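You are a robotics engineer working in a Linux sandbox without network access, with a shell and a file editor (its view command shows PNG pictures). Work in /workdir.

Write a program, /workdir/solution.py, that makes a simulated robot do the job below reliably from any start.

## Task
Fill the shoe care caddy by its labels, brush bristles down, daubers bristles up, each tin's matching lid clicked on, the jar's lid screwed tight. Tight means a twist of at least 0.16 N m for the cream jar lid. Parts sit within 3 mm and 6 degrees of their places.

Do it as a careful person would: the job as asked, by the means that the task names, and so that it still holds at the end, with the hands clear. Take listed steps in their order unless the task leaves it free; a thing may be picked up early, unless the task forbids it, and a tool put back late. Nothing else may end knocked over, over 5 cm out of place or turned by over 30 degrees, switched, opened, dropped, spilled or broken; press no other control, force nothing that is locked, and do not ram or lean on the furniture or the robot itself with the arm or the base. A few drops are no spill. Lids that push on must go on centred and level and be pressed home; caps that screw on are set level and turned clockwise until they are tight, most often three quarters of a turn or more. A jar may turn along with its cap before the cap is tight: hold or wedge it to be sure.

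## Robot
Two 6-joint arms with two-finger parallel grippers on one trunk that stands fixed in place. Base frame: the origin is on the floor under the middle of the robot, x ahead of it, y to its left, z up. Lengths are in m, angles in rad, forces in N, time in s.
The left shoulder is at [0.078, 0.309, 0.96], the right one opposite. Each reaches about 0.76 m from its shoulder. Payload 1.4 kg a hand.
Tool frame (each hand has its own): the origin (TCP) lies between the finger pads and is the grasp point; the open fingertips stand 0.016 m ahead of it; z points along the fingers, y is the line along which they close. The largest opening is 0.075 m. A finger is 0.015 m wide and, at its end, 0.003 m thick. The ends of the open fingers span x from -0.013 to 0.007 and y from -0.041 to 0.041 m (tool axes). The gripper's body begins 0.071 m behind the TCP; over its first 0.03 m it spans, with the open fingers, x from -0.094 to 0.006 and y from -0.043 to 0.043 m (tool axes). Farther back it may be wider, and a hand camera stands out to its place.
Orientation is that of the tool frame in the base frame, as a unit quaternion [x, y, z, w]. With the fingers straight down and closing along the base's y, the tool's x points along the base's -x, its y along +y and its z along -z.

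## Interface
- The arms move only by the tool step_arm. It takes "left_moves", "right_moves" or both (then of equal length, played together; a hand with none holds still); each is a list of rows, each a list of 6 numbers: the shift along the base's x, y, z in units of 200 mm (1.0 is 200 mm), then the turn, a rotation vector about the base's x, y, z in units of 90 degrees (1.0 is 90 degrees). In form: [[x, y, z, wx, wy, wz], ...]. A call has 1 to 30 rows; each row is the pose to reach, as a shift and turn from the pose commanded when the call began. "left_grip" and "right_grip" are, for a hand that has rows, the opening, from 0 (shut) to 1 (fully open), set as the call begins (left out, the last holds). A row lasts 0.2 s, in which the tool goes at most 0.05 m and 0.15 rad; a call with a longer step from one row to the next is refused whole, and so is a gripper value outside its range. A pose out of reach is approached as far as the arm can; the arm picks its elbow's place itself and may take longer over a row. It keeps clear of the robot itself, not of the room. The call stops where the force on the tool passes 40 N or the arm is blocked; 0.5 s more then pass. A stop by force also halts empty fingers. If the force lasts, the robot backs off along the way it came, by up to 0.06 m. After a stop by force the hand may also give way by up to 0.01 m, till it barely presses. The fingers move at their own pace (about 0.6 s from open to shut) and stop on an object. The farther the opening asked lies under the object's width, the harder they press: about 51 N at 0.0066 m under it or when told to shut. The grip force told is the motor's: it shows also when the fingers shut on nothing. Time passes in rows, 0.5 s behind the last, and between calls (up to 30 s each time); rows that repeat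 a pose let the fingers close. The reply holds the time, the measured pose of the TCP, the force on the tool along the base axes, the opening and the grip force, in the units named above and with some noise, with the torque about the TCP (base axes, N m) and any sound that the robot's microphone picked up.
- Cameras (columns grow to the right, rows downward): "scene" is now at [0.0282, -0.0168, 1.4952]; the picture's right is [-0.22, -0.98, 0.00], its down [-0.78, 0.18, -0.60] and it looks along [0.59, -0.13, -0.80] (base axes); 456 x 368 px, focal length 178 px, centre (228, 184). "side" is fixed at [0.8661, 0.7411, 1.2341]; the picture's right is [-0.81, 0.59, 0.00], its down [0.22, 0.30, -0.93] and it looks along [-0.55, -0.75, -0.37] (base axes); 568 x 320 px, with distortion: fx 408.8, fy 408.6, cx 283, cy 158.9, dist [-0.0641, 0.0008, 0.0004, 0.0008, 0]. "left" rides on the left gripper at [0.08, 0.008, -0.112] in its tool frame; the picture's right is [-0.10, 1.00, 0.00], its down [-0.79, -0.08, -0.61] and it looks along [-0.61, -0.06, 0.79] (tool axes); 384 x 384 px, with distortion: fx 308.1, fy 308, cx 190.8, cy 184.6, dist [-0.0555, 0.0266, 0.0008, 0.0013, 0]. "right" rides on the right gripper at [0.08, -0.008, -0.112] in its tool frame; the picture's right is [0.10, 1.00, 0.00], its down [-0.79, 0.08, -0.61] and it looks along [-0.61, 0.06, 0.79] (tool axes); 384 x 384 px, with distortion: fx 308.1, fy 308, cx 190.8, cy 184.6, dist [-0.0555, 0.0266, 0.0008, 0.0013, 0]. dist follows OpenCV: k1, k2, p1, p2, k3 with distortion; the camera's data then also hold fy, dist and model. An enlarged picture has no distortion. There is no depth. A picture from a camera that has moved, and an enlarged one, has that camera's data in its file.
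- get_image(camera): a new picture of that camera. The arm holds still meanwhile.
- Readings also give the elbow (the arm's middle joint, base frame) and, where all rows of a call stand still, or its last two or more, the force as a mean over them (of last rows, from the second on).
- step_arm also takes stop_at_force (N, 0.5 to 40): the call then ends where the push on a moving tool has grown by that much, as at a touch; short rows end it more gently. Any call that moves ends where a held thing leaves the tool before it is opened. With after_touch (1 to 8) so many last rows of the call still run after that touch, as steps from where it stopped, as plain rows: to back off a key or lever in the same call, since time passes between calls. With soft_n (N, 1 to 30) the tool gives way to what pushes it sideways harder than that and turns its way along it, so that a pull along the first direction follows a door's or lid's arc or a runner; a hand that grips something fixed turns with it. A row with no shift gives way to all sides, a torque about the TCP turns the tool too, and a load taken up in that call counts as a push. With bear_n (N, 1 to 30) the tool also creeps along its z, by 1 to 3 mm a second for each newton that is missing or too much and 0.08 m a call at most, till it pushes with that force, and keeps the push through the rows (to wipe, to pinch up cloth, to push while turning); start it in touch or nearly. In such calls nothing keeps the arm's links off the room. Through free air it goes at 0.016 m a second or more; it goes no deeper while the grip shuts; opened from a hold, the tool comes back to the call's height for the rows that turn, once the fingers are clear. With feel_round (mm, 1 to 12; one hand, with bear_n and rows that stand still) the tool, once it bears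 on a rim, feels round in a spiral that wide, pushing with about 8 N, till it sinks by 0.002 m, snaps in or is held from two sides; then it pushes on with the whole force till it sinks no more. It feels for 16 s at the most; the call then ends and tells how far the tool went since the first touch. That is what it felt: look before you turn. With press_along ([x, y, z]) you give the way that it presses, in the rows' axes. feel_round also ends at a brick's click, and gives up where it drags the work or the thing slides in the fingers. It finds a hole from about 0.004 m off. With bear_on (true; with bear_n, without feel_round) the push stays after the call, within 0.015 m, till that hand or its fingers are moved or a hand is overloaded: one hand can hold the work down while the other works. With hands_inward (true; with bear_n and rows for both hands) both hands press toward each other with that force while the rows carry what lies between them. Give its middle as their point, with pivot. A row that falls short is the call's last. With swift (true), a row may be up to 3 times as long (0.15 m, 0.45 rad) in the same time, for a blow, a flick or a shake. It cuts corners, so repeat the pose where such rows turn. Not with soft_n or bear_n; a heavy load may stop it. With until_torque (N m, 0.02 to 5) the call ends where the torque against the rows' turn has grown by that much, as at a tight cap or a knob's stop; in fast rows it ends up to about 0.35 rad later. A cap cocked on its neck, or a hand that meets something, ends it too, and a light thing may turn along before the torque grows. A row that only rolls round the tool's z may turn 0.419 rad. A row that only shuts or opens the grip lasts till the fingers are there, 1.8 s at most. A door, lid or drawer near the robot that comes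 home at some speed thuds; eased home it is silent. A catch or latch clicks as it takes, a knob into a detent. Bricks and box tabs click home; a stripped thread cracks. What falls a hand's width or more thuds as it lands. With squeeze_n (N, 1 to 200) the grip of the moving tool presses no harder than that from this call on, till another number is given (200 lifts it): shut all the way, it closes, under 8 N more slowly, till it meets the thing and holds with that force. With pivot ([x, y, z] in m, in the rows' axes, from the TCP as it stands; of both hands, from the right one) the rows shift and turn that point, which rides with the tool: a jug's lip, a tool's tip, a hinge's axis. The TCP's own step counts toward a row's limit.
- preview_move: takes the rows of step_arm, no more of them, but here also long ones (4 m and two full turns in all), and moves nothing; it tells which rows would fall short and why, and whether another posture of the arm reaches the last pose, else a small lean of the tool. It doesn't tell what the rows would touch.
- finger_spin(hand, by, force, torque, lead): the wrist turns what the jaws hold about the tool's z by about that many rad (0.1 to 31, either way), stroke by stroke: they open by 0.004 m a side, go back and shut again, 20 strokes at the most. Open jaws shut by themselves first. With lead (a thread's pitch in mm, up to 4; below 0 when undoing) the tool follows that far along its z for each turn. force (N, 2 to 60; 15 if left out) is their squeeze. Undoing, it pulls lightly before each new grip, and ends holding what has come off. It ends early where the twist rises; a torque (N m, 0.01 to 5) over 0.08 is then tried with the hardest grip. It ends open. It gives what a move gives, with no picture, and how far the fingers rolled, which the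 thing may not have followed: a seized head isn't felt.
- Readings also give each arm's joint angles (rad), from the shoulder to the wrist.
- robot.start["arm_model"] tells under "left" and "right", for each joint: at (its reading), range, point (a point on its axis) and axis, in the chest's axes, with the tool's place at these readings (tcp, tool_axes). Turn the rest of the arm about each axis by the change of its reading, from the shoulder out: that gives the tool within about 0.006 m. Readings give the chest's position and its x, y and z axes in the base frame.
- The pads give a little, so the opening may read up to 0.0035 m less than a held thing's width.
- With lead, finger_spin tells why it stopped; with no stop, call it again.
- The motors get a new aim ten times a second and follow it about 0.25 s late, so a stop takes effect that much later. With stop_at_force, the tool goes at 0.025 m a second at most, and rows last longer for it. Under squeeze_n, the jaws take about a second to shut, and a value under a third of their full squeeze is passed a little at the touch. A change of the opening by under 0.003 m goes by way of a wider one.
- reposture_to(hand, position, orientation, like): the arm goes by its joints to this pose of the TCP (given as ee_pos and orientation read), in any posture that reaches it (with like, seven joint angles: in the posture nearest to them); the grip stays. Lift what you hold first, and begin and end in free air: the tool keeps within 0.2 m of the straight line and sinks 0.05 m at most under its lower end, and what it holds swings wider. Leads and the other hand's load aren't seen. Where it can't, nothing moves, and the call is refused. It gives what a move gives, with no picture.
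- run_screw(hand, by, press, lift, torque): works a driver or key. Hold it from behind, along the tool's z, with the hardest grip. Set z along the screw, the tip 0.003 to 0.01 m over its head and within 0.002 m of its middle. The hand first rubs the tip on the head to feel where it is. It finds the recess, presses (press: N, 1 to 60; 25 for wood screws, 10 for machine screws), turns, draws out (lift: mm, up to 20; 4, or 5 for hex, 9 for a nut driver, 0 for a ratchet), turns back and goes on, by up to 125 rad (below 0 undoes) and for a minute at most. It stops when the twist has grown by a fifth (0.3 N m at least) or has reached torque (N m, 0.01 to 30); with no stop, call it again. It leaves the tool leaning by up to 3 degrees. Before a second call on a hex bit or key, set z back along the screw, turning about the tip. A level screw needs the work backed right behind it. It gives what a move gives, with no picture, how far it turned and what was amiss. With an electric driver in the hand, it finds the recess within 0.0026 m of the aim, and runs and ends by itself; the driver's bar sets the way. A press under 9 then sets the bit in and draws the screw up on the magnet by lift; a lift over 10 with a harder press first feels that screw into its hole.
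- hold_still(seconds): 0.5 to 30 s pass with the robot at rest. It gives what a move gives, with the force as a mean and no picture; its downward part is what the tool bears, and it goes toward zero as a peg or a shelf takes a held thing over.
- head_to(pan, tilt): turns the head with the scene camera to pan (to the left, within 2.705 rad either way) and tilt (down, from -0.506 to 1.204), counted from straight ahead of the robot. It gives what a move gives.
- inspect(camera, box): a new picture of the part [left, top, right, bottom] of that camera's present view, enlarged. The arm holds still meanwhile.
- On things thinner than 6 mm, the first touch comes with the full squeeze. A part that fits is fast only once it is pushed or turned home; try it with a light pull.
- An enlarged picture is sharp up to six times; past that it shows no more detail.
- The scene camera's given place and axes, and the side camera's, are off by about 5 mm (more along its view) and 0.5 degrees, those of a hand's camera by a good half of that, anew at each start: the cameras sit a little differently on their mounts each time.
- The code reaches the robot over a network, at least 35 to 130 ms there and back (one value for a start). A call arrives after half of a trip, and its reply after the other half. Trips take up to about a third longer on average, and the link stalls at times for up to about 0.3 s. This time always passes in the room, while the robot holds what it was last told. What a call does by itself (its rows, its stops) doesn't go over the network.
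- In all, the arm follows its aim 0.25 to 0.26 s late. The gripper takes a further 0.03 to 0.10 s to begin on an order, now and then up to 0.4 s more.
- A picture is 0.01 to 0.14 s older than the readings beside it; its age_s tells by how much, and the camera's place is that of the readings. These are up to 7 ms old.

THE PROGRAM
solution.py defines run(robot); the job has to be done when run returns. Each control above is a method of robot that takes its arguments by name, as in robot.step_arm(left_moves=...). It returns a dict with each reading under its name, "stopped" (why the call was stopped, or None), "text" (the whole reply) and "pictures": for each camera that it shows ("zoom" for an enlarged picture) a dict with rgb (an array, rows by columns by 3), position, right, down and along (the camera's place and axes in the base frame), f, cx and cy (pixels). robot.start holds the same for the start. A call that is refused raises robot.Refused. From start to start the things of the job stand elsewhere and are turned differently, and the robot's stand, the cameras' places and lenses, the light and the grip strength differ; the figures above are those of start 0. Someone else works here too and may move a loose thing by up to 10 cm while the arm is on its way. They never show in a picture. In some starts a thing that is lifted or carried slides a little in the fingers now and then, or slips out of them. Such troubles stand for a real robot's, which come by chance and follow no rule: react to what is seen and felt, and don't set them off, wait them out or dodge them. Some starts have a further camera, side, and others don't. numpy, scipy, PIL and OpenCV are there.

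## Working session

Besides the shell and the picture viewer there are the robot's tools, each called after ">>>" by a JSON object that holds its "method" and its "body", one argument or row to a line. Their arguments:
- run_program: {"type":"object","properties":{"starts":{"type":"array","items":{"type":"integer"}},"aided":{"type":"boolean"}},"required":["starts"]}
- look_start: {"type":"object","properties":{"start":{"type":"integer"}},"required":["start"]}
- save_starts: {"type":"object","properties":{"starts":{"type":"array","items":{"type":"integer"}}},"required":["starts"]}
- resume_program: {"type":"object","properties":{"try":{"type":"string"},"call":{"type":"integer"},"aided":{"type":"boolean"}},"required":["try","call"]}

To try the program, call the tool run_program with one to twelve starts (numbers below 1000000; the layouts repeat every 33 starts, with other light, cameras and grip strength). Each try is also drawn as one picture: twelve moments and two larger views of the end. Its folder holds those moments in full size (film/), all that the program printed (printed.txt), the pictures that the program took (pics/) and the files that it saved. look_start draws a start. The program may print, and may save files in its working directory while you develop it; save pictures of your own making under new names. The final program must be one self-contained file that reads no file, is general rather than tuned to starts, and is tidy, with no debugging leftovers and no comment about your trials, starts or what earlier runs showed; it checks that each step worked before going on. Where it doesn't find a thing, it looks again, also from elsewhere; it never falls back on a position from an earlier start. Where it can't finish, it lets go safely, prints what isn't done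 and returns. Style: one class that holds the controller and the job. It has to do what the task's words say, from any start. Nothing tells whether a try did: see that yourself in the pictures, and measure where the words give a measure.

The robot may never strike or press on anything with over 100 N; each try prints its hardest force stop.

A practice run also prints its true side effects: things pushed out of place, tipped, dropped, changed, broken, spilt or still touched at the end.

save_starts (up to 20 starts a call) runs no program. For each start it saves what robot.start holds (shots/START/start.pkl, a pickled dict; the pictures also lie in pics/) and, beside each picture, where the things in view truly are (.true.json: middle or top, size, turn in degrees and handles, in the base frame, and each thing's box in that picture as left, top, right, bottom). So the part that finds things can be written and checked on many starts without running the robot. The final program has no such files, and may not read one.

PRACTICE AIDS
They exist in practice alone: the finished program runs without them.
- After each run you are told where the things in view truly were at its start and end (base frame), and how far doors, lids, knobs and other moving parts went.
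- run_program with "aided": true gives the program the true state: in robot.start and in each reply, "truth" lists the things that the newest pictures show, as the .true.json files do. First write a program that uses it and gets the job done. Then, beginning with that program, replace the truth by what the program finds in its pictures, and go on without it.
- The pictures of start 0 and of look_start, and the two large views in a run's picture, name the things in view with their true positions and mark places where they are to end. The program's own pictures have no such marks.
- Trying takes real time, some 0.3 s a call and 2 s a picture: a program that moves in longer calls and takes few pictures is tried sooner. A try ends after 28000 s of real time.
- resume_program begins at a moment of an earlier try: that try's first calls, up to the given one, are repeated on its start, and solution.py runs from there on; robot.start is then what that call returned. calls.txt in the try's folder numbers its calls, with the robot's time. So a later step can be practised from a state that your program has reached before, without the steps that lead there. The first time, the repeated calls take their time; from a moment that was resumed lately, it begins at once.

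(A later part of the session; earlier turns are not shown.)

```bash
cd /workdir && cat src/b_tables.py src/c_aaa.py
```

```text
# ---------------------------------------------------------------- the work station

# Each paint's colour, lit from above once the board is balanced to its own, and the shades it takes in shadow and gloss.
COLOURS = {
    'any': ((128, 128, 128), 0.0, 9.0),
    'board': ((137, 158, 125), 0.4, 1.5),
    'rim': ((200, 170, 120), 0.4, 1.5),
    'wood': ((140, 88, 54), 0.3, 1.6),
    'pocket': ((100, 60, 38), 0.2, 2.0),
    'paper': ((240, 235, 215), 0.4, 1.3),
    'metal': ((175, 178, 168), 0.4, 1.6),
    'black': ((42, 42, 41), 0.1, 1.7),
    'black wax': ((64, 64, 61), 0.3, 2.0),
    'hair': ((46, 36, 25), 0.15, 1.8),
    'brown': ((130, 78, 43), 0.3, 1.5),
    'brown wax': ((88, 58, 42), 0.3, 1.7),
    'red': ((163, 35, 29), 0.3, 1.5),
    'red wax': ((125, 47, 44), 0.3, 1.6),
    'green': ((68, 114, 87), 0.25, 1.5),
    'china': ((215, 215, 203), 0.45, 1.4),
    'cream': ((245, 238, 198), 0.45, 1.3),
    'beech': ((185, 143, 85), 0.35, 1.4),
    'yellow': ((236, 203, 112), 0.35, 1.3),
}
# An upright face is darker, and the board's light shifts its hue.
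SIDE_SHADE, SIDE_HUE = 0.6, np.array([-0.08, -0.13])
PAINTS = list(COLOURS)
TYPICAL, DARKEST, BRIGHTEST = (np.array([c[k] for c in COLOURS.values()], float) for k in range(3))

BOARD_HEIGHT = 0.76
TABLE = np.array([-190, 600, -800, 800, -50, -11]) * MM
BOARD = np.array([-152.5, 112.5, -410, 410, -11, 0]) * MM
STANDS = [(10, 190), (-55, 190)]
FIXTURES = np.array([(-94, 94, -153, 153, 0, 8), (-91, 8, -150, 150, 0, 21), (8, 91, -150, 150, 0, 27),
                     (8, 91, -150, -48, 0, 42)] + [(x - 16, x + 16, y - 16, y + 16, 0, 25) for x, y in STANDS]) * MM
GROUND = np.vstack([TABLE, BOARD, FIXTURES])
# The shoe rack, its spare shelf, the shoes and the spray bottle stand behind the board, and a wall to its right.
KEEP_OUT = np.array([(177, 450, -58, 202, -11, 6), (177, 450, -58, 202, 128, 156), (205, 450, -58, 202, 0, 190),
                     (118, 450, 222, 500, -11, 7), (132, 450, -345, -185, -11, 122), (195, 450, -380, -58, -11, 160),
                     (250, 450, -380, -58, -11, 260), (158, 265, -450, -378, -11, 240),
                     (-300, 600, -900, -645, -760, 900)]) * MM
# By how many degrees the fingers may meet a part askew, to turn it as they close, where no square grasp will do.
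ASKEW = {'brush': (4, 7, 10, 13), 'block': (12, 24), 'lid': (8,), 'cap': (8,)}
# How much better a picture must fit a part that lies on its side or upside down, than one that stands.
ODDNESS = {'tin': (0, 0.3, 0.3), 'lid': (0, 0.3, 0.3), 'cap': (0, 0.3, 0.3), 'jar': (0, 0, 0.2),
           'brush': (0, 0.15, 0.15), 'dauber': (0, 0.25, 0.3), 'block': (0, 0.05, 0.05)}
REST_SPOTS = np.array([(-60, -230, 0), (-60, 270, 0), (-100, -310, 0), (-100, 320, 0), (-127, -60, 0), (-127, 60, 0),
                       (20, -220, 0), (20, 290, 0)] + [(-127, y, 0) for y in (-240, -180, -120, 0, 120, 180, 240)]) * MM
WORK_AREA = np.array([-190, 175, -530, 540, -11, 60]) * MM

LABELS = joined([contour(rectangle(*label), ('paper', 'wood'), spacing=5.0) for label in (
    [(-86.8, -69.6, y - 28.15, y + 28.15, 22.5) for y in (111, 37, -37, -111)]
    + [(17.2, 34.5, 54.4, 110.6, 27.9), (17.2, 34.5, -44.2, 2.1, 27.9),
       (17.2, 34.5, -97.3, -50.9, 42.9), (17.2, 34.5, -147.3, -100.9, 42.9)])])
LANDMARKS = joined(
    [LABELS,
     contour(rectangle(-145.7, -131.6, -50.1, 50.1, 0.5), ('paper', 'board'), spacing=6.0),
     contour(rectangle(-148.8, 108.8, -406.3, 406.3, 0.3), ('board', 'rim'), spacing=7.0)]
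    + [contour(rim, ('pocket', 'wood'), spacing=6.0) for rim in (
        [circle(-36.5, y, 21, 26.9) for y in (111, 37, -37)]
        + [circle(-36.5, -111, 21, 23.3), circle(65.5, -73.8, 42, 7.4, 14), circle(65.5, -123.8, 42, 7.4, 14),
           rectangle(43.7, 83.9, 21.5, 143.3, 27), rectangle(50.3, 77.5, -39.6, -2.4, 27)])])


def tin_shape(paint):
    return loft([(0, 0, paint), (24.9, 0, paint), (26, 1.1, paint), (26, 12.3, paint), (26.6, 12.8, paint),
                 (26.6, 14.2, paint), (25.3, 14.7, 'metal'), (25.3, 25.6, 'metal'), (24.8, 26.2, 'metal'),
                 (24, 26.9, f'{paint} wax'), (0, 26.9, paint)])


def lid_shape(paint, radius, height):
    return loft([(0, 0, paint), (radius, 0, paint), (radius - 0.4, height - 0.8, paint), (0, height, paint)])


def dauber_shape(paint):
    return loft([(0, 0, 'beech'), (6, 0, 'beech'), (7, 1, 'beech'), (7, 66.3, 'beech'), (12.4, 74, 'beech'),
                 (12.4, 81.3, 'beech'), (11.6, 82.2, 'beech'), (10.3, 82.4, paint), (10.8, 97.4, paint), (0, 98, paint)])


JAR = loft([(0, 0, 'china'), (20.4, 0, 'china'), (22.6, 2.3, 'china'), (22.6, 16.1, 'green'), (22.6, 35.8, 'china'),
            (22.6, 38.4, 'china'), (21.6, 40.1, 'china'), (19.4, 40.8, 'china'), (19.4, 51.2, 'china'),
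            (18.9, 52, 'china'), (18.2, 52, 'cream'), (0, 52, 'cream')])
BRUSH = loft([(0, 0, 'any'), (0.01, 0, 'any'), (0.01, 4, 'hair'), (0.01, 21.8, 'beech'), (2.2, 22.4, 'beech'),
              (3.8, 24, 'beech'), (4.4, 26.2, 'beech'), (4.4, 32.6, 'beech'), (3.8, 34.8, 'beech'),
              (2.2, 36.4, 'beech'), (0.01, 37, 'beech'), (0, 37, 'beech')], core=(55.6, 14.6))
BLOCK = loft([(r, z, 'yellow') for r, z in ((0, 0), (0.01, 0), (1, 0.27), (1.73, 1), (2, 2), (2, 32), (1.73, 33),
                                            (1, 33.73), (0.01, 34), (0, 34))], core=(15.9, 10.8))

# The block's faces, the printed one first, each with x along its longer side.
BLOCK_FACES = pose(17 * MM * Z) @ np.array(
    [pose(turn=turn * np.pi / 2) @ pose(half * MM * Z) for turn, half in (
        (0 * Y, 17), (2 * Y, 17), (Y, 18), (-Y, 18), (X, 13), (-X, 13))])


def grasps_of(shape, nips):
    """Tool poses on a solid that put the nip at these (x, height, depth), pitched all round; with their costs."""
    sides = [0 * Z] if shape.round or shape.half[0] > 0.03 else [0 * Z, np.pi / 2 * Z, np.pi / 2 * X]
    table = [(pose(np.array([x, 0, height]) * MM, side) @ spin(Y, pitch) @ FINGERS_DOWN
              @ pose(-NIP + depth * MM * Z), 0.15 * rank + 0.2 * side.any())
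             for rank, (x, height, depth) in enumerate(nips) for side in sides for pitch in np.arange(-36, 36) * 5 * DEG
             if not side[0] or abs(height * MM - shape.height / 2) < 0.1 * MM]
    tools, costs = (np.array(column) for column in zip(*table))
    palm = np.vstack([BODY_BALLS, [(x * MM, 0, -0.06, 0.008) for x in range(-60, 10, 10)]])
    free = (shape_distance(shape, np.eye(4), apply(tools, palm[:, :3])) > palm[:, 3]).all(1)
    return Record(tools=tools[free], costs=costs[free],
                  widths=abs(tools[free, :3, 1]) @ np.r_[2 * shape.half, shape.height])


def part(name, kind, shape, nips, slot=None, depth=0, on=None):
    """A thing to stow, which goes so deep into its slot (x, y, rim) or onto another part."""
    seat = pose((np.array(slot) - depth * Z) * MM, np.pi / 2 * Z) if slot else None
    grasps = grasps_of(shape, nips)
    return Record(name=name, kind=kind, shape=shape, grasps=grasps, seat=seat, depth=depth * MM, on=on,
                  lift=0.03 if kind == 'dauber' else 0.015, pose=None, last=None, placed=False, done=False,
                  moves=0, failures=0, doubts=0, penalty=np.zeros((2, len(grasps.costs))))


def all_parts():
    """The parts in the order in which they least hinder one another."""
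    block_nips = [(0, 17, 1), (0, 23, 0), (0, 28, 0), (0, 17, -6), (0, 17, -11)]
    parts = [part('suede block', 'block', BLOCK, block_nips, (63.9, -21, 27), 16.8),
             part('brush', 'brush', BRUSH, [(0, 27, 0), (0, 30, 0), (20, 28, 0), (-20, 28, 0)], (63.8, 82.4, 27), 16.8)]
    lid_nips = [(0, 9.5, 0), (0, 11, 0)]
    for paint, y in (('black', 111), ('brown', 37), ('red', -37)):
        tin = part(f'{paint} tin', 'tin', tin_shape(paint), [(0, 20.5, 0)], (-36.5, y, 21), 10.7)
        parts += [tin, part(f'{paint} lid', 'lid', lid_shape(paint, 28.4, 15), lid_nips, depth=11.7, on=tin)]
    jar = part('cream jar', 'jar', JAR, [(0, 24, 4), (0, 29, 0)], (-36.5, -111, 21), 10.7)
    return parts + [
        jar, part('jar lid', 'cap', lid_shape('green', 23.3, 16), lid_nips, depth=12.5, on=jar),
        part('black dauber', 'dauber', dauber_shape('black'), [(0, 76, 4)], (65.5, -73.8, 42), 32),
        part('white dauber', 'dauber', dauber_shape('china'), [(0, 76, 4)], (65.5, -123.8, 42), 32)]


def ground_height(points):
    height = np.full(points.shape[:-1], TABLE[5])
    for box in GROUND[1:]:
        over = ((points[..., :2] > box[0:4:2]) & (points[..., :2] < box[1:4:2])).all(-1)
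        height = np.where(over, np.maximum(height, box[5]), height)
    return height


def levelled(shape, T):
    """The pose turned about the solid's middle till the face that is most nearly down lies level."""
    up = T[2, :3]
    faces = [Z * np.sign(up[2])] + ([unit(up * (1, 1, 0))] if shape.round else [X * np.sign(up[0]), Y * np.sign(up[1])])
    face = T[:3, :3] @ max(faces, key=lambda face: face @ up)
    centre = middle(shape, T)
    return pose(centre, unit(np.cross(face, Z)) * np.arccos(min(face[2], 1))) @ pose(-centre) @ T


def resting(shape, T):
    """The nearby pose in which a solid lies flat on what is under its middle."""
    centre, level = middle(shape, T), levelled(shape, T)
    sagging = spin(np.cross(Z, level[:3, 2]), np.arange(-6, 7) * DEG * (abs(level[2, 2]) < 0.5))
    flat = pose(centre) @ sagging @ pose(-centre) @ level
    flat = raised(flat, ground_height(centre) - apply(flat, shape.hull)[..., 2].min(1))
    return flat[middle(shape, flat)[:, 2].argmin()]


def tippings(shape, T):
    """Poses in which a solid is tipped over an edge or a corner of the board that is near."""
    centre, level = middle(shape, T), levelled(shape, T)
    over = np.maximum(BOARD[0:4:2] - centre[:2], centre[:2] - BOARD[1:4:2])
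    ways = [np.sign(centre[k]) * (X, Y)[k] for k in (0, 1) if -0.012 < over[k] < shape.half.max() + 0.015]
    ways += [unit(sum(ways))] if len(ways) == 2 else []
    return [pose(centre, angle * DEG * np.cross(Z, way)) @ pose(-centre) @ level for way in ways for angle in (13, 25)]


def lookalikes(part, T):
    """Other attitudes in which the part looks much the same: the block rolled over, a lying jar end for end."""
    quarters = (1, 2, 3) if part.kind == 'block' else (2,) if part.kind == 'jar' and abs(T[2, 2]) < 0.5 else ()
    half = part.shape.height / 2 * Z
    return [T @ pose(half, k * np.pi / 2 * Y) @ pose(-half) for k in quarters]


def support_gaps(shape, T):
    """How far a solid is from the table, and from the board."""
    points = apply(T, np.vstack([shape.hull, shape.skin.points[::2]]))
    return np.stack([points[..., 2].min(-1) - TABLE[5], box_distance(points, [BOARD]).min(-1)], -1)


def resting_turns(shape):
    """The ways a solid can rest, each in several yaws and about its middle: upright, on a side, upside down."""
    half_turn = spin(Z, np.arange(12) * 15 * DEG)
    full_turn = spin(Z, np.arange(16) * 22.5 * DEG)
    upright = half_turn[:1] if shape.round else half_turn
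    sides = [spin(X, np.pi / 2)] + ([spin(Y, np.pi / 2)] if not shape.round and shape.half[0] < shape.height else [])
    lying = np.concatenate([full_turn @ side for side in sides])
    return [turns @ pose(-shape.height / 2 * Z) for turns in (upright, lying, upright @ spin(X, np.pi))]


def middle(shape, T):
    return T[..., :3, 3] + T[..., :3, 2] * shape.height / 2


def symmetries(shape):
    """Turns about its own axis that leave a solid as it was."""
    return spin(Z, np.arange(0, 360, 15 if shape.round else 180) * DEG)


def turned_like(shape, T, other):
    """The pose T, turned about the solid's own axis to come nearest to the other pose."""
    turn = (inv(T) @ other)[:3, :3]
    angle = np.arctan2(turn[1, 0] - turn[0, 1], turn[0, 0] + turn[1, 1])
    return T @ spin(Z, angle if shape.round else np.pi * round(angle / np.pi))


def leanings(angles, axis, height):
    """No tilt, and tilts to both sides by some degrees, about an axis through a solid at some height."""
    angles = np.r_[0, angles, np.negative(angles)] * DEG
    return pose(height * Z, angles[:, None] * axis) @ pose(-height * Z), abs(angles)


class CaddyJob:
    """The robot's controller and the job that it does."""

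    def __init__(self, robot):
        self.robot = robot
        self.random = np.random.default_rng(0)
        self.parts = all_parts()
        self.arms = [self.new_arm('left', 1), self.new_arm('right', -1)]
        self.base = np.eye(4)
        self.scene = None
        self.reply = robot.start
        self.sounds = ''
        self.searches = 0

    def solids(self, *without):
        """Shape and pose of each part whose place is known."""
        return [(p.shape, p.pose) for p in self.parts if p.pose is not None and not any(p is w for w in without)]
```

```bash
cd /workdir && cat src/c_vision.py src/d_survey.py
```

```text
    # ------------------------------------------------------------ pictures

    @staticmethod
    def view_of(picture, camera):
        """A picture with the pose of its camera."""
        return Record(image=picture['rgb'].astype(np.float32), camera=camera, f=picture['f'],
                      centre=np.array([picture['cx'], picture['cy']]) - 0.5, gain=np.ones(3), hand=None)

    @staticmethod
    def project(view, points):
        p = (points - view.camera[:3, 3]) @ view.camera[:3, :3]
        return p[..., :2] / np.maximum(p[..., 2:], 1e-3) * view.f + view.centre

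    @staticmethod
    def sample(image, pixels):
        flat = pixels.reshape(-1, 2).astype(np.float32)
        grid = np.resize(flat, (len(flat) // 512 + 1, 512, 2))
        values = cv2.remap(image, grid, None, cv2.INTER_LINEAR, borderMode=cv2.BORDER_REPLICATE)
        return values.reshape(-1, *image.shape[2:])[:len(flat)].reshape(pixels.shape[:-1] + image.shape[2:])

    @staticmethod
    def framed(view, pixels, margin=3):
        return ((pixels > margin) & (pixels < np.array(view.image.shape[1::-1]) - 1 - margin)).all(-1)

    @staticmethod
    def likeness(colours, paints, side):
        """How well balanced colours fit the paints with these indices, on faces that are so far upright (0 to 1)."""
        def hue(c):
            c = c + 0.08 * c.sum(-1, keepdims=True) + 6
            return np.log(c[..., ::2] / c[..., 1:2])

        side = np.asarray(side, float)
        seen, wanted = hue(colours) - side[..., None] * SIDE_HUE, hue(TYPICAL[paints])
        share = np.clip((seen * wanted).sum(-1) / ((wanted ** 2).sum(-1) + 1e-6), 0.8 - 0.15 * side, 1.2)
        miss = norm(seen - share[..., None] * wanted) / (0.06 + 0.06 * side + 0.12 * norm(wanted))
        shade = (colours.sum(-1) + 1) / TYPICAL[paints].sum(-1) / (1 - side * (1 - SIDE_SHADE))
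        off = np.log(np.clip(shade, DARKEST[paints] + 1e-6, BRIGHTEST[paints]) / shade) / 0.2
        return np.where(np.asarray(paints) > 0, np.exp(-0.5 * (miss ** 2 + off ** 2)), 1.0)

    def any_likeness(self, colours, paints):
        return np.maximum(self.likeness(colours, paints, 0), self.likeness(colours, paints, 1))

    def visible(self, view, points, solids=(), fixtures=True):
        """Which points the view shows, past the gripper, the caddy and the given (shape, pose) solids."""
        pixels = self.project(view, points)
        shown = self.framed(view, pixels)
        if view.hand:
            cover = self.sample(view.hand.mask, pixels)
            outside = abs(apply(inv(view.hand.tool), points)[:, 1]) > view.hand.opening / 2 - 0.5 * MM
            shown &= (cover < 1.5) & ~((cover > 0) & outside)
        steps = np.array([1.5, 3, 5, 8, 12, 17, 23, 30, 39, 50, 63, 78, 96, 118]) * MM
        rays = points[shown, None] + unit(view.camera[:3, 3] - points[shown])[:, None] * steps[:, None]
        depth = box_distance(rays, FIXTURES) if fixtures else np.ones(rays.shape[:2])
        for shape, T in solids:
            depth = np.minimum(depth, shape_distance(shape, T, rays))
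        shown[shown] = depth.min(1, initial=1.0) > -0.25 * MM
        return shown

    def edge_candidates(self, view, edges, axes, spread, reach):
        """The steps in colour across each expected edge, and how a motion about the axes shifts that edge."""
        pixels = self.project(view, edges.points)
        along = unit(self.project(view, edges.points + 1e-4 * edges.tangents) - pixels)
        across = along[:, ::-1] * [1, -1]
        across *= np.sign(((self.project(view, edges.points + 1e-4 * edges.outward) - pixels) * across)
                          .sum(1))[:, None]
        nudges = axes @ pose(*np.split(spread.T * 0.01, 2, 1)) @ inv(axes)
        jacobian = ((self.project(view, apply(nudges, edges.points)) - pixels) * across).sum(-1).T * 100
        width = np.clip(reach * np.median(norm(jacobian)), 3.5, 90)
        pitch = 0.5 if width < 12 else 1.0
        offsets = np.arange(-round(width / pitch) - 8, round(width / pitch) + 9) * pitch
        line = pixels[:, None] + offsets[:, None] * across[:, None]
        profile = sum(self.sample(view.image, line + k * along[:, None]) for k in (-1, 0, 1)) * view.gain / 3
        n = round(1 / pitch)
        step = np.roll(profile, -n, 1) - np.roll(profile, n, 1)
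        size = norm(step)
        before, after = np.roll(size, 1, 1), np.roll(size, -1, 1)
        peak = (size >= before) & (size > after) & (size > 7) & (abs(offsets) <= width) & self.framed(view, line)
        contrast = size / (norm(profile) + 60)
        strength = np.where(peak, contrast / (contrast + 0.12), 0)
        row = np.arange(len(pixels))[:, None]
        best = np.argsort(-strength, 1)[:, :10]
        place = offsets + 0.5 * pitch * (after - before) / np.maximum(2 * size - before - after, 1e-6)

        inner, outer = edges.paints[:, :1], edges.paints[:, 1:]
        agrees = (unit(step[row, best]) * unit(TYPICAL[outer] - TYPICAL[inner])).sum(-1)
        fits_in = self.any_likeness(profile[row, np.maximum(best - 3 * n, 0)], inner)
        beyond = profile[row, np.minimum(best + 3 * n, len(offsets) - 1)]
        fits_out = np.where(outer > 0, self.any_likeness(beyond, outer), 1 - self.any_likeness(beyond, inner))
        polarity = np.where(outer > 0, np.clip(agrees * 2, 0, 1), 1.0)
        polarity = np.where(inner == PAINTS.index('pocket'), np.maximum(polarity, 0.5), polarity)
        strength = strength[row, best] * (0.25 + 0.75 * fits_in) * (0.5 + 0.5 * fits_out) * polarity
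        return Record(jacobian=jacobian, places=place[row, best], strength=strength, width=np.full(len(pixels), width))

    def align(self, views, edges_in, axes, spread):
        """Finds the small motion about the axes that lays expected edges on those in the pictures.

        edges_in(view, motion) gives the visible edges after a motion; spread is a root of the motion's
        covariance. The result holds the motion, its six numbers, their covariance and the share of edges met.
        """
        x = np.zeros(6)
        fit = Record(motion=np.eye(4), step=x, covariance=spread @ spread.T, support=0.0, count=0)
        for reach, tries in ((2.5, 48), (0.8, 16), (0.0, 1), (0.0, 1)):
            seen = [(view, edges_in(view, fit.motion)) for view in views]
            seen = [self.edge_candidates(view, edges, axes, spread, reach)
                    for view, edges in seen if len(edges.points)]
            if not seen:
                break
            found = joined(seen)
            J, n = found.jacobian, len(found.width)
            worth = min(1.0, 40 / n)
            steps = self.random.normal(size=(tries, 6)) * reach / 2.2 * (np.arange(tries) > 0)[:, None]
            widest = max(found.width.max() / 6, 1.0)
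            for scale in np.geomspace(widest, max(widest / 3, 0.6), 7):
                miss = found.places - (steps @ J.T)[..., None]
                pull = found.strength * np.exp(-0.5 * (miss / scale) ** 2)
                total = pull.sum(-1)
                weight = pull / (total[..., None] + 0.15) * worth / (0.6 * scale) ** 2
                information = (J.T * weight.sum(-1)[:, None]) @ J
                push = (weight * miss).sum(-1) @ J - (x + steps)
                steps += np.linalg.solve(information + np.eye(6), push[..., None])[..., 0]
            best = np.argmax(worth * np.log1p(total / 0.15).sum(1) - 0.5 * ((x + steps) ** 2).sum(1))
            x = x + steps[best]
            fit = Record(motion=axes @ pose(*np.split(spread @ x, 2)) @ inv(axes), step=spread @ x,
                         covariance=spread @ np.linalg.solve(information[best] + np.eye(6), spread.T),
                         support=float(np.mean(total[best] / (total[best] + 0.15))), count=n)
        return fit

    def fit_shape(self, views, shape, T, sigma, axes=None, others=(), fixtures=True):
        """Refines the pose of a solid; sigma (mm, degrees) is about the axes, or else about its middle."""
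        def edges_in(view, motion):
            edges = outline(shape, motion @ T, view.camera[:3, 3])
            return picked(edges, self.visible(view, edges.points, [(shape, motion @ T), *others], fixtures))

        if axes is None:
            axes = pose(middle(shape, T))
        spread = np.diag(np.array(sigma) * np.repeat([MM, DEG], 3))
        if shape.round:
            own = axes[:3, :3].T @ T[:3, 2]
            spread[3:] -= np.outer(own, own) @ spread[3:]
        fit = self.align(views, edges_in, axes, spread)
        fit.pose = fit.motion @ T
        return fit

    def colour_fit(self, view, shape, T, others=()):
        """How well the solid's paints show where expected, less how far they spill past its outline."""
        eye = view.camera[:3, 3]
        solids = [(shape, T), *others]
        points = apply(T, shape.skin.points)
        normals = shape.skin.normals @ T[:3, :3].T
        facing = (normals * unit(eye - points)).sum(1)
        shown = (facing > 0.15) & self.visible(view, points, solids)
        edges = outline(shape, T, eye)
        edges = picked(edges, (edges.paints[:, 1] == 0) & self.visible(view, edges.points, solids))
        if shown.sum() < 12 or len(edges.points) < 6:
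            return 0.0
        paints = shape.skin.paints[shown]
        fits = self.likeness(self.sample(view.image, self.project(view, points[shown])) * view.gain, paints,
                             np.clip(1.2 - 1.4 * normals[shown, 2], 0, 1))
        weight = facing[shown] / np.sqrt(np.bincount(paints, facing[shown])[paints])
        beyond = self.sample(view.image, self.project(view, edges.points + 4 * MM * unit(edges.outward)))
        spill = self.likeness(beyond * view.gain, edges.paints[:, 0], 0)
        return float(np.average(fits, weights=weight) - 0.4 * spill.mean())

    def print_fit(self, view, T, others=()):
        """How well the block's print shows on its top, and on no other face."""
        score = 0.0
        for index, face in enumerate(T @ BLOCK_FACES):
            line, blank = (apply(face, np.array([(x, y, 0) for x in range(-12, 13) for y in ys]) * MM)
                           for ys in ((-2, -1, 0, 1, 2), (-7.5, 7.5)))
            if (face[:3, 2] @ unit(view.camera[:3, 3] - face[:3, 3]) > 0.2
                    and self.visible(view, np.vstack([line, blank]), others).mean() > 0.9):
                dark, light = (self.sample(view.image, self.project(view, p)).mean() for p in (line, blank))
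                ink = np.clip((0.96 - dark / light) / 0.1, 0, 1)
                score += ink - 0.6 if index == 0 else -ink
        return score

    def balance(self, view, gain):
        """Scales the view's colours so that the board has its own; keeps the given gain if it is out of sight."""
        grid = np.mgrid[BOARD[0] + 0.01:BOARD[1]:0.012, BOARD[2] + 0.01:BOARD[3]:0.012, :1].reshape(3, -1).T
        grid = grid[(ground_height(grid) < MM) & self.visible(view, grid)]
        red, green, blue = colours = self.sample(view.image, self.project(view, grid)).T
        board = (green > red) & (green < 1.35 * red) & (green > 1.08 * blue) & (green < 1.7 * blue) & (green > 60)
        view.gain = TYPICAL[PAINTS.index('board')] / np.median(colours[:, board], 1) if board.sum() > 12 else gain

    def label_contrast(self, view, motions):
        """How much brighter than their surroundings the labels look after each motion of the caddy."""
        light = np.log(cv2.GaussianBlur(view.image[..., 2], (0, 0), 1.5) + 15)
        labels = picked(LABELS, slice(None, None, 3))
        inside, outside = (self.project(view, apply(motions, labels.points + step * MM * labels.outward))
                           for step in (-3.5, 4.5))
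        contrast = np.clip(self.sample(light, inside) - self.sample(light, outside), -0.5, 0.7)
        shown = self.framed(view, inside) & self.framed(view, outside)
        return (contrast * shown).sum(-1)

    def fit_landmarks(self, view, axes, spread, guess=np.eye(4)):
        """The motion from where the view expects the caddy and the board to where it shows them."""
        def edges_in(seen_from, motion):
            edges = carried(motion @ guess, marks)
            return picked(edges, self.framed(seen_from, self.project(seen_from, edges.points)))

        from_guess = Record(**{**vars(view), 'camera': inv(guess) @ view.camera})
        marks = picked(LANDMARKS, self.visible(from_guess, LANDMARKS.points, self.solids()))
        fit = self.align([view], edges_in, axes, spread)
        fit.motion = fit.motion @ guess
        return fit

    # ------------------------------------------------------------ finding things

    def zoom(self, camera, lens, pixels, most=6.0):
        """An enlarged picture of the camera that just takes in these pixels of its plain view."""
        size = np.array(lens['rgb'].shape[1::-1], float)
        low, high = pixels.min(0), pixels.max(0)
        half = size / 2 * np.clip(((high - low) / size).max(), 1 / most, 1)
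        centre = np.clip((low + high) / 2, half, size - half)
        box = np.r_[centre - half, centre + half].round().astype(int).tolist()
        return self.call('inspect', camera=camera, box=box)['pictures']['zoom']

    def scene_view(self, points, tiles=1):
        """One view of these points through the head camera, joined from enlarged pictures side by side."""
        pixels = self.project(self.view_of(self.scene.lens, self.scene.camera), points)
        (left, top), (right, bottom) = pixels.min(0), pixels.max(0)
        cuts = np.linspace(left, right, tiles + 1)
        parts = [self.view_of(self.zoom('scene', self.scene.lens, np.array([(a - 2, top), (b + 2, bottom)])),
                              self.scene.camera) for a, b in zip(cuts, cuts[1:])]
        for view in parts:
            self.balance(view, self.scene.gain)
            self.scene.gain = view.gain
        if tiles == 1:
            return view
        size = np.array(view.image.shape[1::-1])
        low = np.min([-p.centre * view.f / p.f for p in parts], 0)
        high = np.max([(size - 1 - p.centre) * view.f / p.f for p in parts], 0)
        grid = np.stack(np.meshgrid(np.arange(low[0], high[0]), np.arange(low[1], high[1])), -1)
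        spots = [grid * p.f / view.f + p.centre for p in parts]
        nearest = np.argmax([np.minimum(s, size - 1 - s).min(-1) for s in spots], 0)
        image = np.choose(nearest[..., None], [self.sample(p.image, s) * p.gain for p, s in zip(parts, spots)])
        return Record(**{**vars(view), 'image': image.astype(np.float32), 'centre': -low, 'gain': np.ones(3)})

    def find_caddy(self):
        """Finds the caddy by its labels and makes its frame that of the job."""
        for pan in (0.0, -0.5, 0.5):
            self.call('head_to', pan=pan, tilt=1.0)
            lens = self.call('get_image', camera='scene')['pictures']['scene']
            camera = frame(lens['position'], lens['right'], lens['down'], lens['along'])
            self.scene = Record(lens=lens, camera=camera, gain=np.ones(3))
            view = self.scene_view(apply(spin(Z, pan), np.array(rectangle(0.2, 0.7, -0.42, 0.3, BOARD_HEIGHT))))
            places = apply(spin(Z, pan), np.mgrid[0.28:0.66:0.005, -0.32:0.22:0.005, :1].reshape(3, -1).T)
            guesses = []
            for yaw in np.arange(-24, 25, 4) * DEG:
                tries = pose(places + BOARD_HEIGHT * Z, (pan + yaw) * Z)
                contrast = self.label_contrast(view, tries)
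                guesses.append((contrast.max(), tries[contrast.argmax()]))
            caddy = max(guesses, key=lambda guess: guess[0])[1]
            view.camera = inv(caddy) @ camera
            self.balance(view, view.gain)
            fit = self.fit_landmarks(view, np.eye(4), np.diag([4 * MM, 4 * MM, 12 * MM, 0.4 * DEG, 0.4 * DEG, 2 * DEG]))
            if fit.support > 0.35:
                caddy = caddy @ fit.motion
                self.scene.camera = inv(caddy) @ camera
                self.base = inv(pose(caddy[:3, 3], np.arctan2(caddy[1, 0], caddy[0, 0]) * Z))
                return True
        return False

    def overview(self):
        """A sharp view of the whole work area through the head camera."""
        corners = np.array(rectangle(*WORK_AREA[:5]) + rectangle(*WORK_AREA[:4], WORK_AREA[5]))
        view = self.scene_view(corners, tiles=3)
        fit = self.fit_landmarks(view, np.eye(4), np.diag([1.5 * MM, 1.5 * MM, 5 * MM] + [0.3 * DEG] * 3))
        if fit.support > 0.3:
            view.camera = self.scene.camera = inv(fit.motion) @ view.camera
        return view

    def paint_maps(self, view):
        colours = cv2.GaussianBlur(view.image, (0, 0), 0.8) * view.gain
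        wanted = np.unique(np.concatenate([p.shape.paints for p in self.parts]))
        return {paint: self.likeness(colours, paint, 0.3).astype(np.float32) for paint in wanted}

    def likely_places(self, view, maps, shape, others):
        """The free places of the work area near which the view shows the rarest of the solid's main paints."""
        places = np.mgrid[WORK_AREA[0]:WORK_AREA[1]:0.006, WORK_AREA[2]:WORK_AREA[3]:0.006, :1].reshape(3, -1).T
        middles = places + (ground_height(places) + shape.half.min() / 2)[:, None] * Z
        pixels = self.project(view, middles + (shape.height - shape.half.min()) / 2 * Z)
        free = self.framed(view, pixels) & (box_distance(places, KEEP_OUT) > 0.005)
        for other, T in others:
            free &= shape_distance(other, T, middles) > 0
        shares = np.bincount(shape.skin.paints, (1 + shape.skin.normals[:, 2]) ** 2)
        main = min(np.nonzero(shares > 0.15 * shares.sum())[0], key=lambda paint: self.sample(maps[paint], pixels).mean())
        reach = int(max(*2 * shape.half, shape.height) * view.f / (view.camera[2, 3] + 0.1))
        near = cv2.dilate(cv2.blur(maps[main], (5, 5)), np.ones((reach, reach)))
        return places[free & (self.sample(near, pixels) > 0.3)]

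    def guesses(self, view, maps, shape, turns, places, effort):
        """The likeliest few poses, by colour alone, of a solid that rests at one of the places."""
        found = []
        for turn in turns:
            origins = places + Z * (ground_height(places) - apply(turn, shape.hull)[:, 2].min())[:, None]
            scores = np.zeros(len(origins))
            for group in np.array_split(np.argsort(origins[:, 1]), 4):
                eye = view.camera[:3, 3] - origins[group].mean(0)
                skin = picked(shape.skin, slice(None, None, 3))
                points = apply(turn, skin.points)
                shown = ((skin.normals @ turn[:3, :3].T * unit(eye - points)).sum(1) > 0.25)
                edges = picked(outline(shape, turn, eye), slice(None, None, 3))
                edges = picked(edges, edges.paints[:, 1] == 0)
                for spots, paints, weight in (
                        (points[shown], skin.paints[shown], 1.0),
                        (edges.points + 7 * MM * unit(edges.outward), edges.paints[:, 0], -0.5)):
                    shares = np.sqrt(np.bincount(paints))
                    for paint in np.unique(paints):
                        pixels = self.project(view, origins[group, None] + spots[paints == paint])
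                        hits = self.sample(maps[paint], pixels) * self.framed(view, pixels)
                        scores[group] += weight * hits.mean(1) * shares[paint] / shares.sum()
            for _ in range(2 * effort + (len(turns) == 1)):
                best = scores.argmax()
                found.append((scores[best], pose(origins[best]) @ turn))
                scores[norm(origins - origins[best]) < 0.025] = -1
        return [T for score, T in sorted(found, key=lambda guess: -guess[0])[:effort * (3 + len(turns) // 3)]
                if score > 0.12]

    def judged(self, view, part, T, sigma, others=()):
        """A refined pose of the part, with a merit from its edges and its colours."""
        fit = self.fit_shape([view], part.shape, T, sigma, others=others)
        fit.part = part
        fit.merit = fit.support + self.colour_fit(view, part.shape, fit.pose, others) if fit.count > 12 else 0.0
        fit.merit -= ODDNESS[part.kind][round(slope(fit.pose) / (90 * DEG))]
        if not self.berths_near(part, fit.pose):
            sunk = -box_distance(apply(fit.pose, part.shape.skin.points), GROUND[1:]).min()
            fit.merit -= np.clip(sunk / 0.02 - 0.1, 0, 0.3)
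        if part.kind == 'block':
            fit.merit += 0.3 * self.print_fit(view, fit.pose, others)
        return fit

    def at_rest(self, view, part, T, spread, others):
        """Fits of the part lying flat on each level that the line of sight meets near this pose."""
        shape, fits = part.shape, []
        sight = middle(shape, T) - view.camera[:3, 3]
        guesses = pose(np.array([0, -4, 4, -8, 8, -12, 12])[:, None] * MM * sight / sight[2]) @ T
        starts = np.array([resting(shape, guess) for guess in guesses])
        misses = abs(middle(shape, starts) - middle(shape, guesses))[:, 2]
        while not fits or misses.min() < 4 * MM:
            start = starts[misses.argmin()]
            misses[abs(starts[:, 2, 3] - start[2, 3]) < 4 * MM] = np.inf
            near = self.fit_shape([view], shape, start, (spread, spread, 1, 1.5, 1.5, 2 * spread), others=others)
            for flat in [resting(shape, near.pose), start][:2 - alike(near.pose, start, 2 * MM, 5 * DEG)]:
                fits.append(self.judged(view, part, flat, (1, 1, 0.3, 0.6, 0.6, 2), others))
        return fits

    def aslant(self, view, part, T, spread, others):
        """A fit of the part in any attitude, which counts for less unless both the table and the board prop it."""
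        shape = part.shape
        T = self.fit_shape([view], shape, T, (spread, spread, spread, 5, 5, 2 * spread), others=others).pose
        if ground_height(apply(T, shape.hull)).max() < MM:
            sight = middle(shape, T) - view.camera[:3, 3]
            slid = pose(np.arange(-20, 21)[:, None] * MM * sight / sight[2]) @ T
            T = slid[abs(support_gaps(shape, slid).min(1)).argmin()]
        fit = self.judged(view, part, T, (1, 1, 1, 2, 2, 2), others)
        fit.merit -= min(0.02 + abs(support_gaps(shape, fit.pose)).max() / 0.04, 0.15)
        return fit

    def berths(self, part):
        """The part's seat, and for a dauber the stands too."""
        stands = [pose((x * MM, y * MM, 0)) for x, y in STANDS if part.kind == 'dauber']
        return stands + [self.seat_of(part)] * (part.on is None or part.on.done)

    def berths_near(self, part, T):
        return [berth for berth in self.berths(part) if norm(middle(part.shape, berth) - middle(part.shape, T)) < 0.015]

    def in_berth(self, view, part, T, others):
        fit = self.judged(view, part, T, (0.8, 0.8, 1.0 if part.on else 0.4, 1, 1, 1), others)
        fit.merit += 0.1
        return fit

    def located(self, view, part, T, spread, others=()):
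        """The best fit of a part near this pose: in a berth, flat on the ground, or aslant."""
        fits = [self.in_berth(view, part, turned_like(part.shape, berth, T), others)
                for berth in self.berths_near(part, T)]
        fits += self.at_rest(view, part, T, spread, others)
        fits += [self.aslant(view, part, start, spread, others) for start in [T, *tippings(part.shape, T)]]
        best = max(fits, key=lambda fit: fit.merit)
        for other in lookalikes(part, best.pose):
            for fit in [*self.at_rest(view, part, other, spread, others), self.aslant(view, part, other, spread, others)]:
                fit.merit -= 0.03
                fits.append(fit)
        return max(fits, key=lambda fit: fit.merit)

    def sightings(self, view, maps, part, others, effort):
        """Poses at which the view may show the part, each with its merit."""
        found = [self.in_berth(view, part, T, others) for T in self.berths(part)]
        if part.done:
            found[-1].merit += 0.3
        elif part.last is not None:
            found.append(self.judged(view, part, part.last, [0.7] * 6, others))
            found[-1].merit += 0.3
        places = self.likely_places(view, maps, part.shape, others)
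        rough = [self.judged(view, part, T, sigma, others)
                 for turns in resting_turns(part.shape) if len(places) > 4
                 for T in self.guesses(view, maps, part.shape, turns, places, effort)
                 for sigma in [(4, 4, 1.5, 3, 3, 8), (1.5, 1.5, 0.5, 1, 1, 3)][:1 + (len(turns) == 1)]]
        tried = []
        for fit in sorted(rough, key=lambda fit: -fit.merit):
            centre = middle(part.shape, fit.pose)
            if len(tried) < 4 * effort and sum(norm(centre - other) < 0.02 for other in tried) <= effort:
                tried.append(centre)
                found.append(self.located(view, part, fit.pose, 3, others))
                found[-1].merit -= 0.2 * (ground_height(centre) > MM)
        return found

    def find_parts(self, view, wanted):
        """Gives each wanted part the best pose that the view offers and no likelier part claims."""
        maps = self.paint_maps(view) if wanted else None
        for part in wanted:
            part.last, part.pose = part.pose, None
        for effort, enough in ((1, 1.25), (2, 0.8)):
            found = [fit for part in wanted if part.pose is None
                     for fit in self.sightings(view, maps, part, self.solids(), effort)]
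            for fit in sorted(found, key=lambda fit: -fit.merit):
                part = fit.part
                skin = apply(fit.pose, part.shape.skin.points)
                if part.pose is None and fit.merit > enough and all(
                        np.mean(shape_distance(shape, T, skin) < -MM) < 0.04 for shape, T in self.solids(part.on)):
                    part.pose = fit.pose

    def survey(self):
        """Parks the arms, checks that each part is where it was, and looks for those that are not."""
        self.park()
        view = self.overview()
        shown = [part for part in self.parts if not any(p.on is part and self.seated(p, 2) for p in self.parts)]
        doubtful = [part for part in shown if part.pose is None
                    or self.judged(view, part, part.pose, [0.7] * 6, self.solids(part)).merit < 1.1]
        self.find_parts(view, doubtful)
        for part in doubtful:
            if part.done and part.pose is None:
                part.pose = self.seat_of(part)
            self.take_stock(part)

    def take_stock(self, part):
        """A part is done once the hand has felt it go home and a picture shows it there."""
        part.done = part.placed and self.seated(part)
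        if part.done:
            part.pose = self.seat_of(part)

    def search(self):
        """Looks over the table through the hand cameras for the parts that the head camera does not show."""
        for x, y in [(x, y) for y in (0.3, -0.3, 0.1, -0.1, 0.47, -0.47) for x in (-0.1, 0.09)]:
            missing = [part for part in self.parts if part.pose is None]
            arm = self.arms[y < 0]
            if missing and self.face(arm, np.array([x, y, 0]), 0.16):
                self.find_parts(self.look(arm), missing)
```

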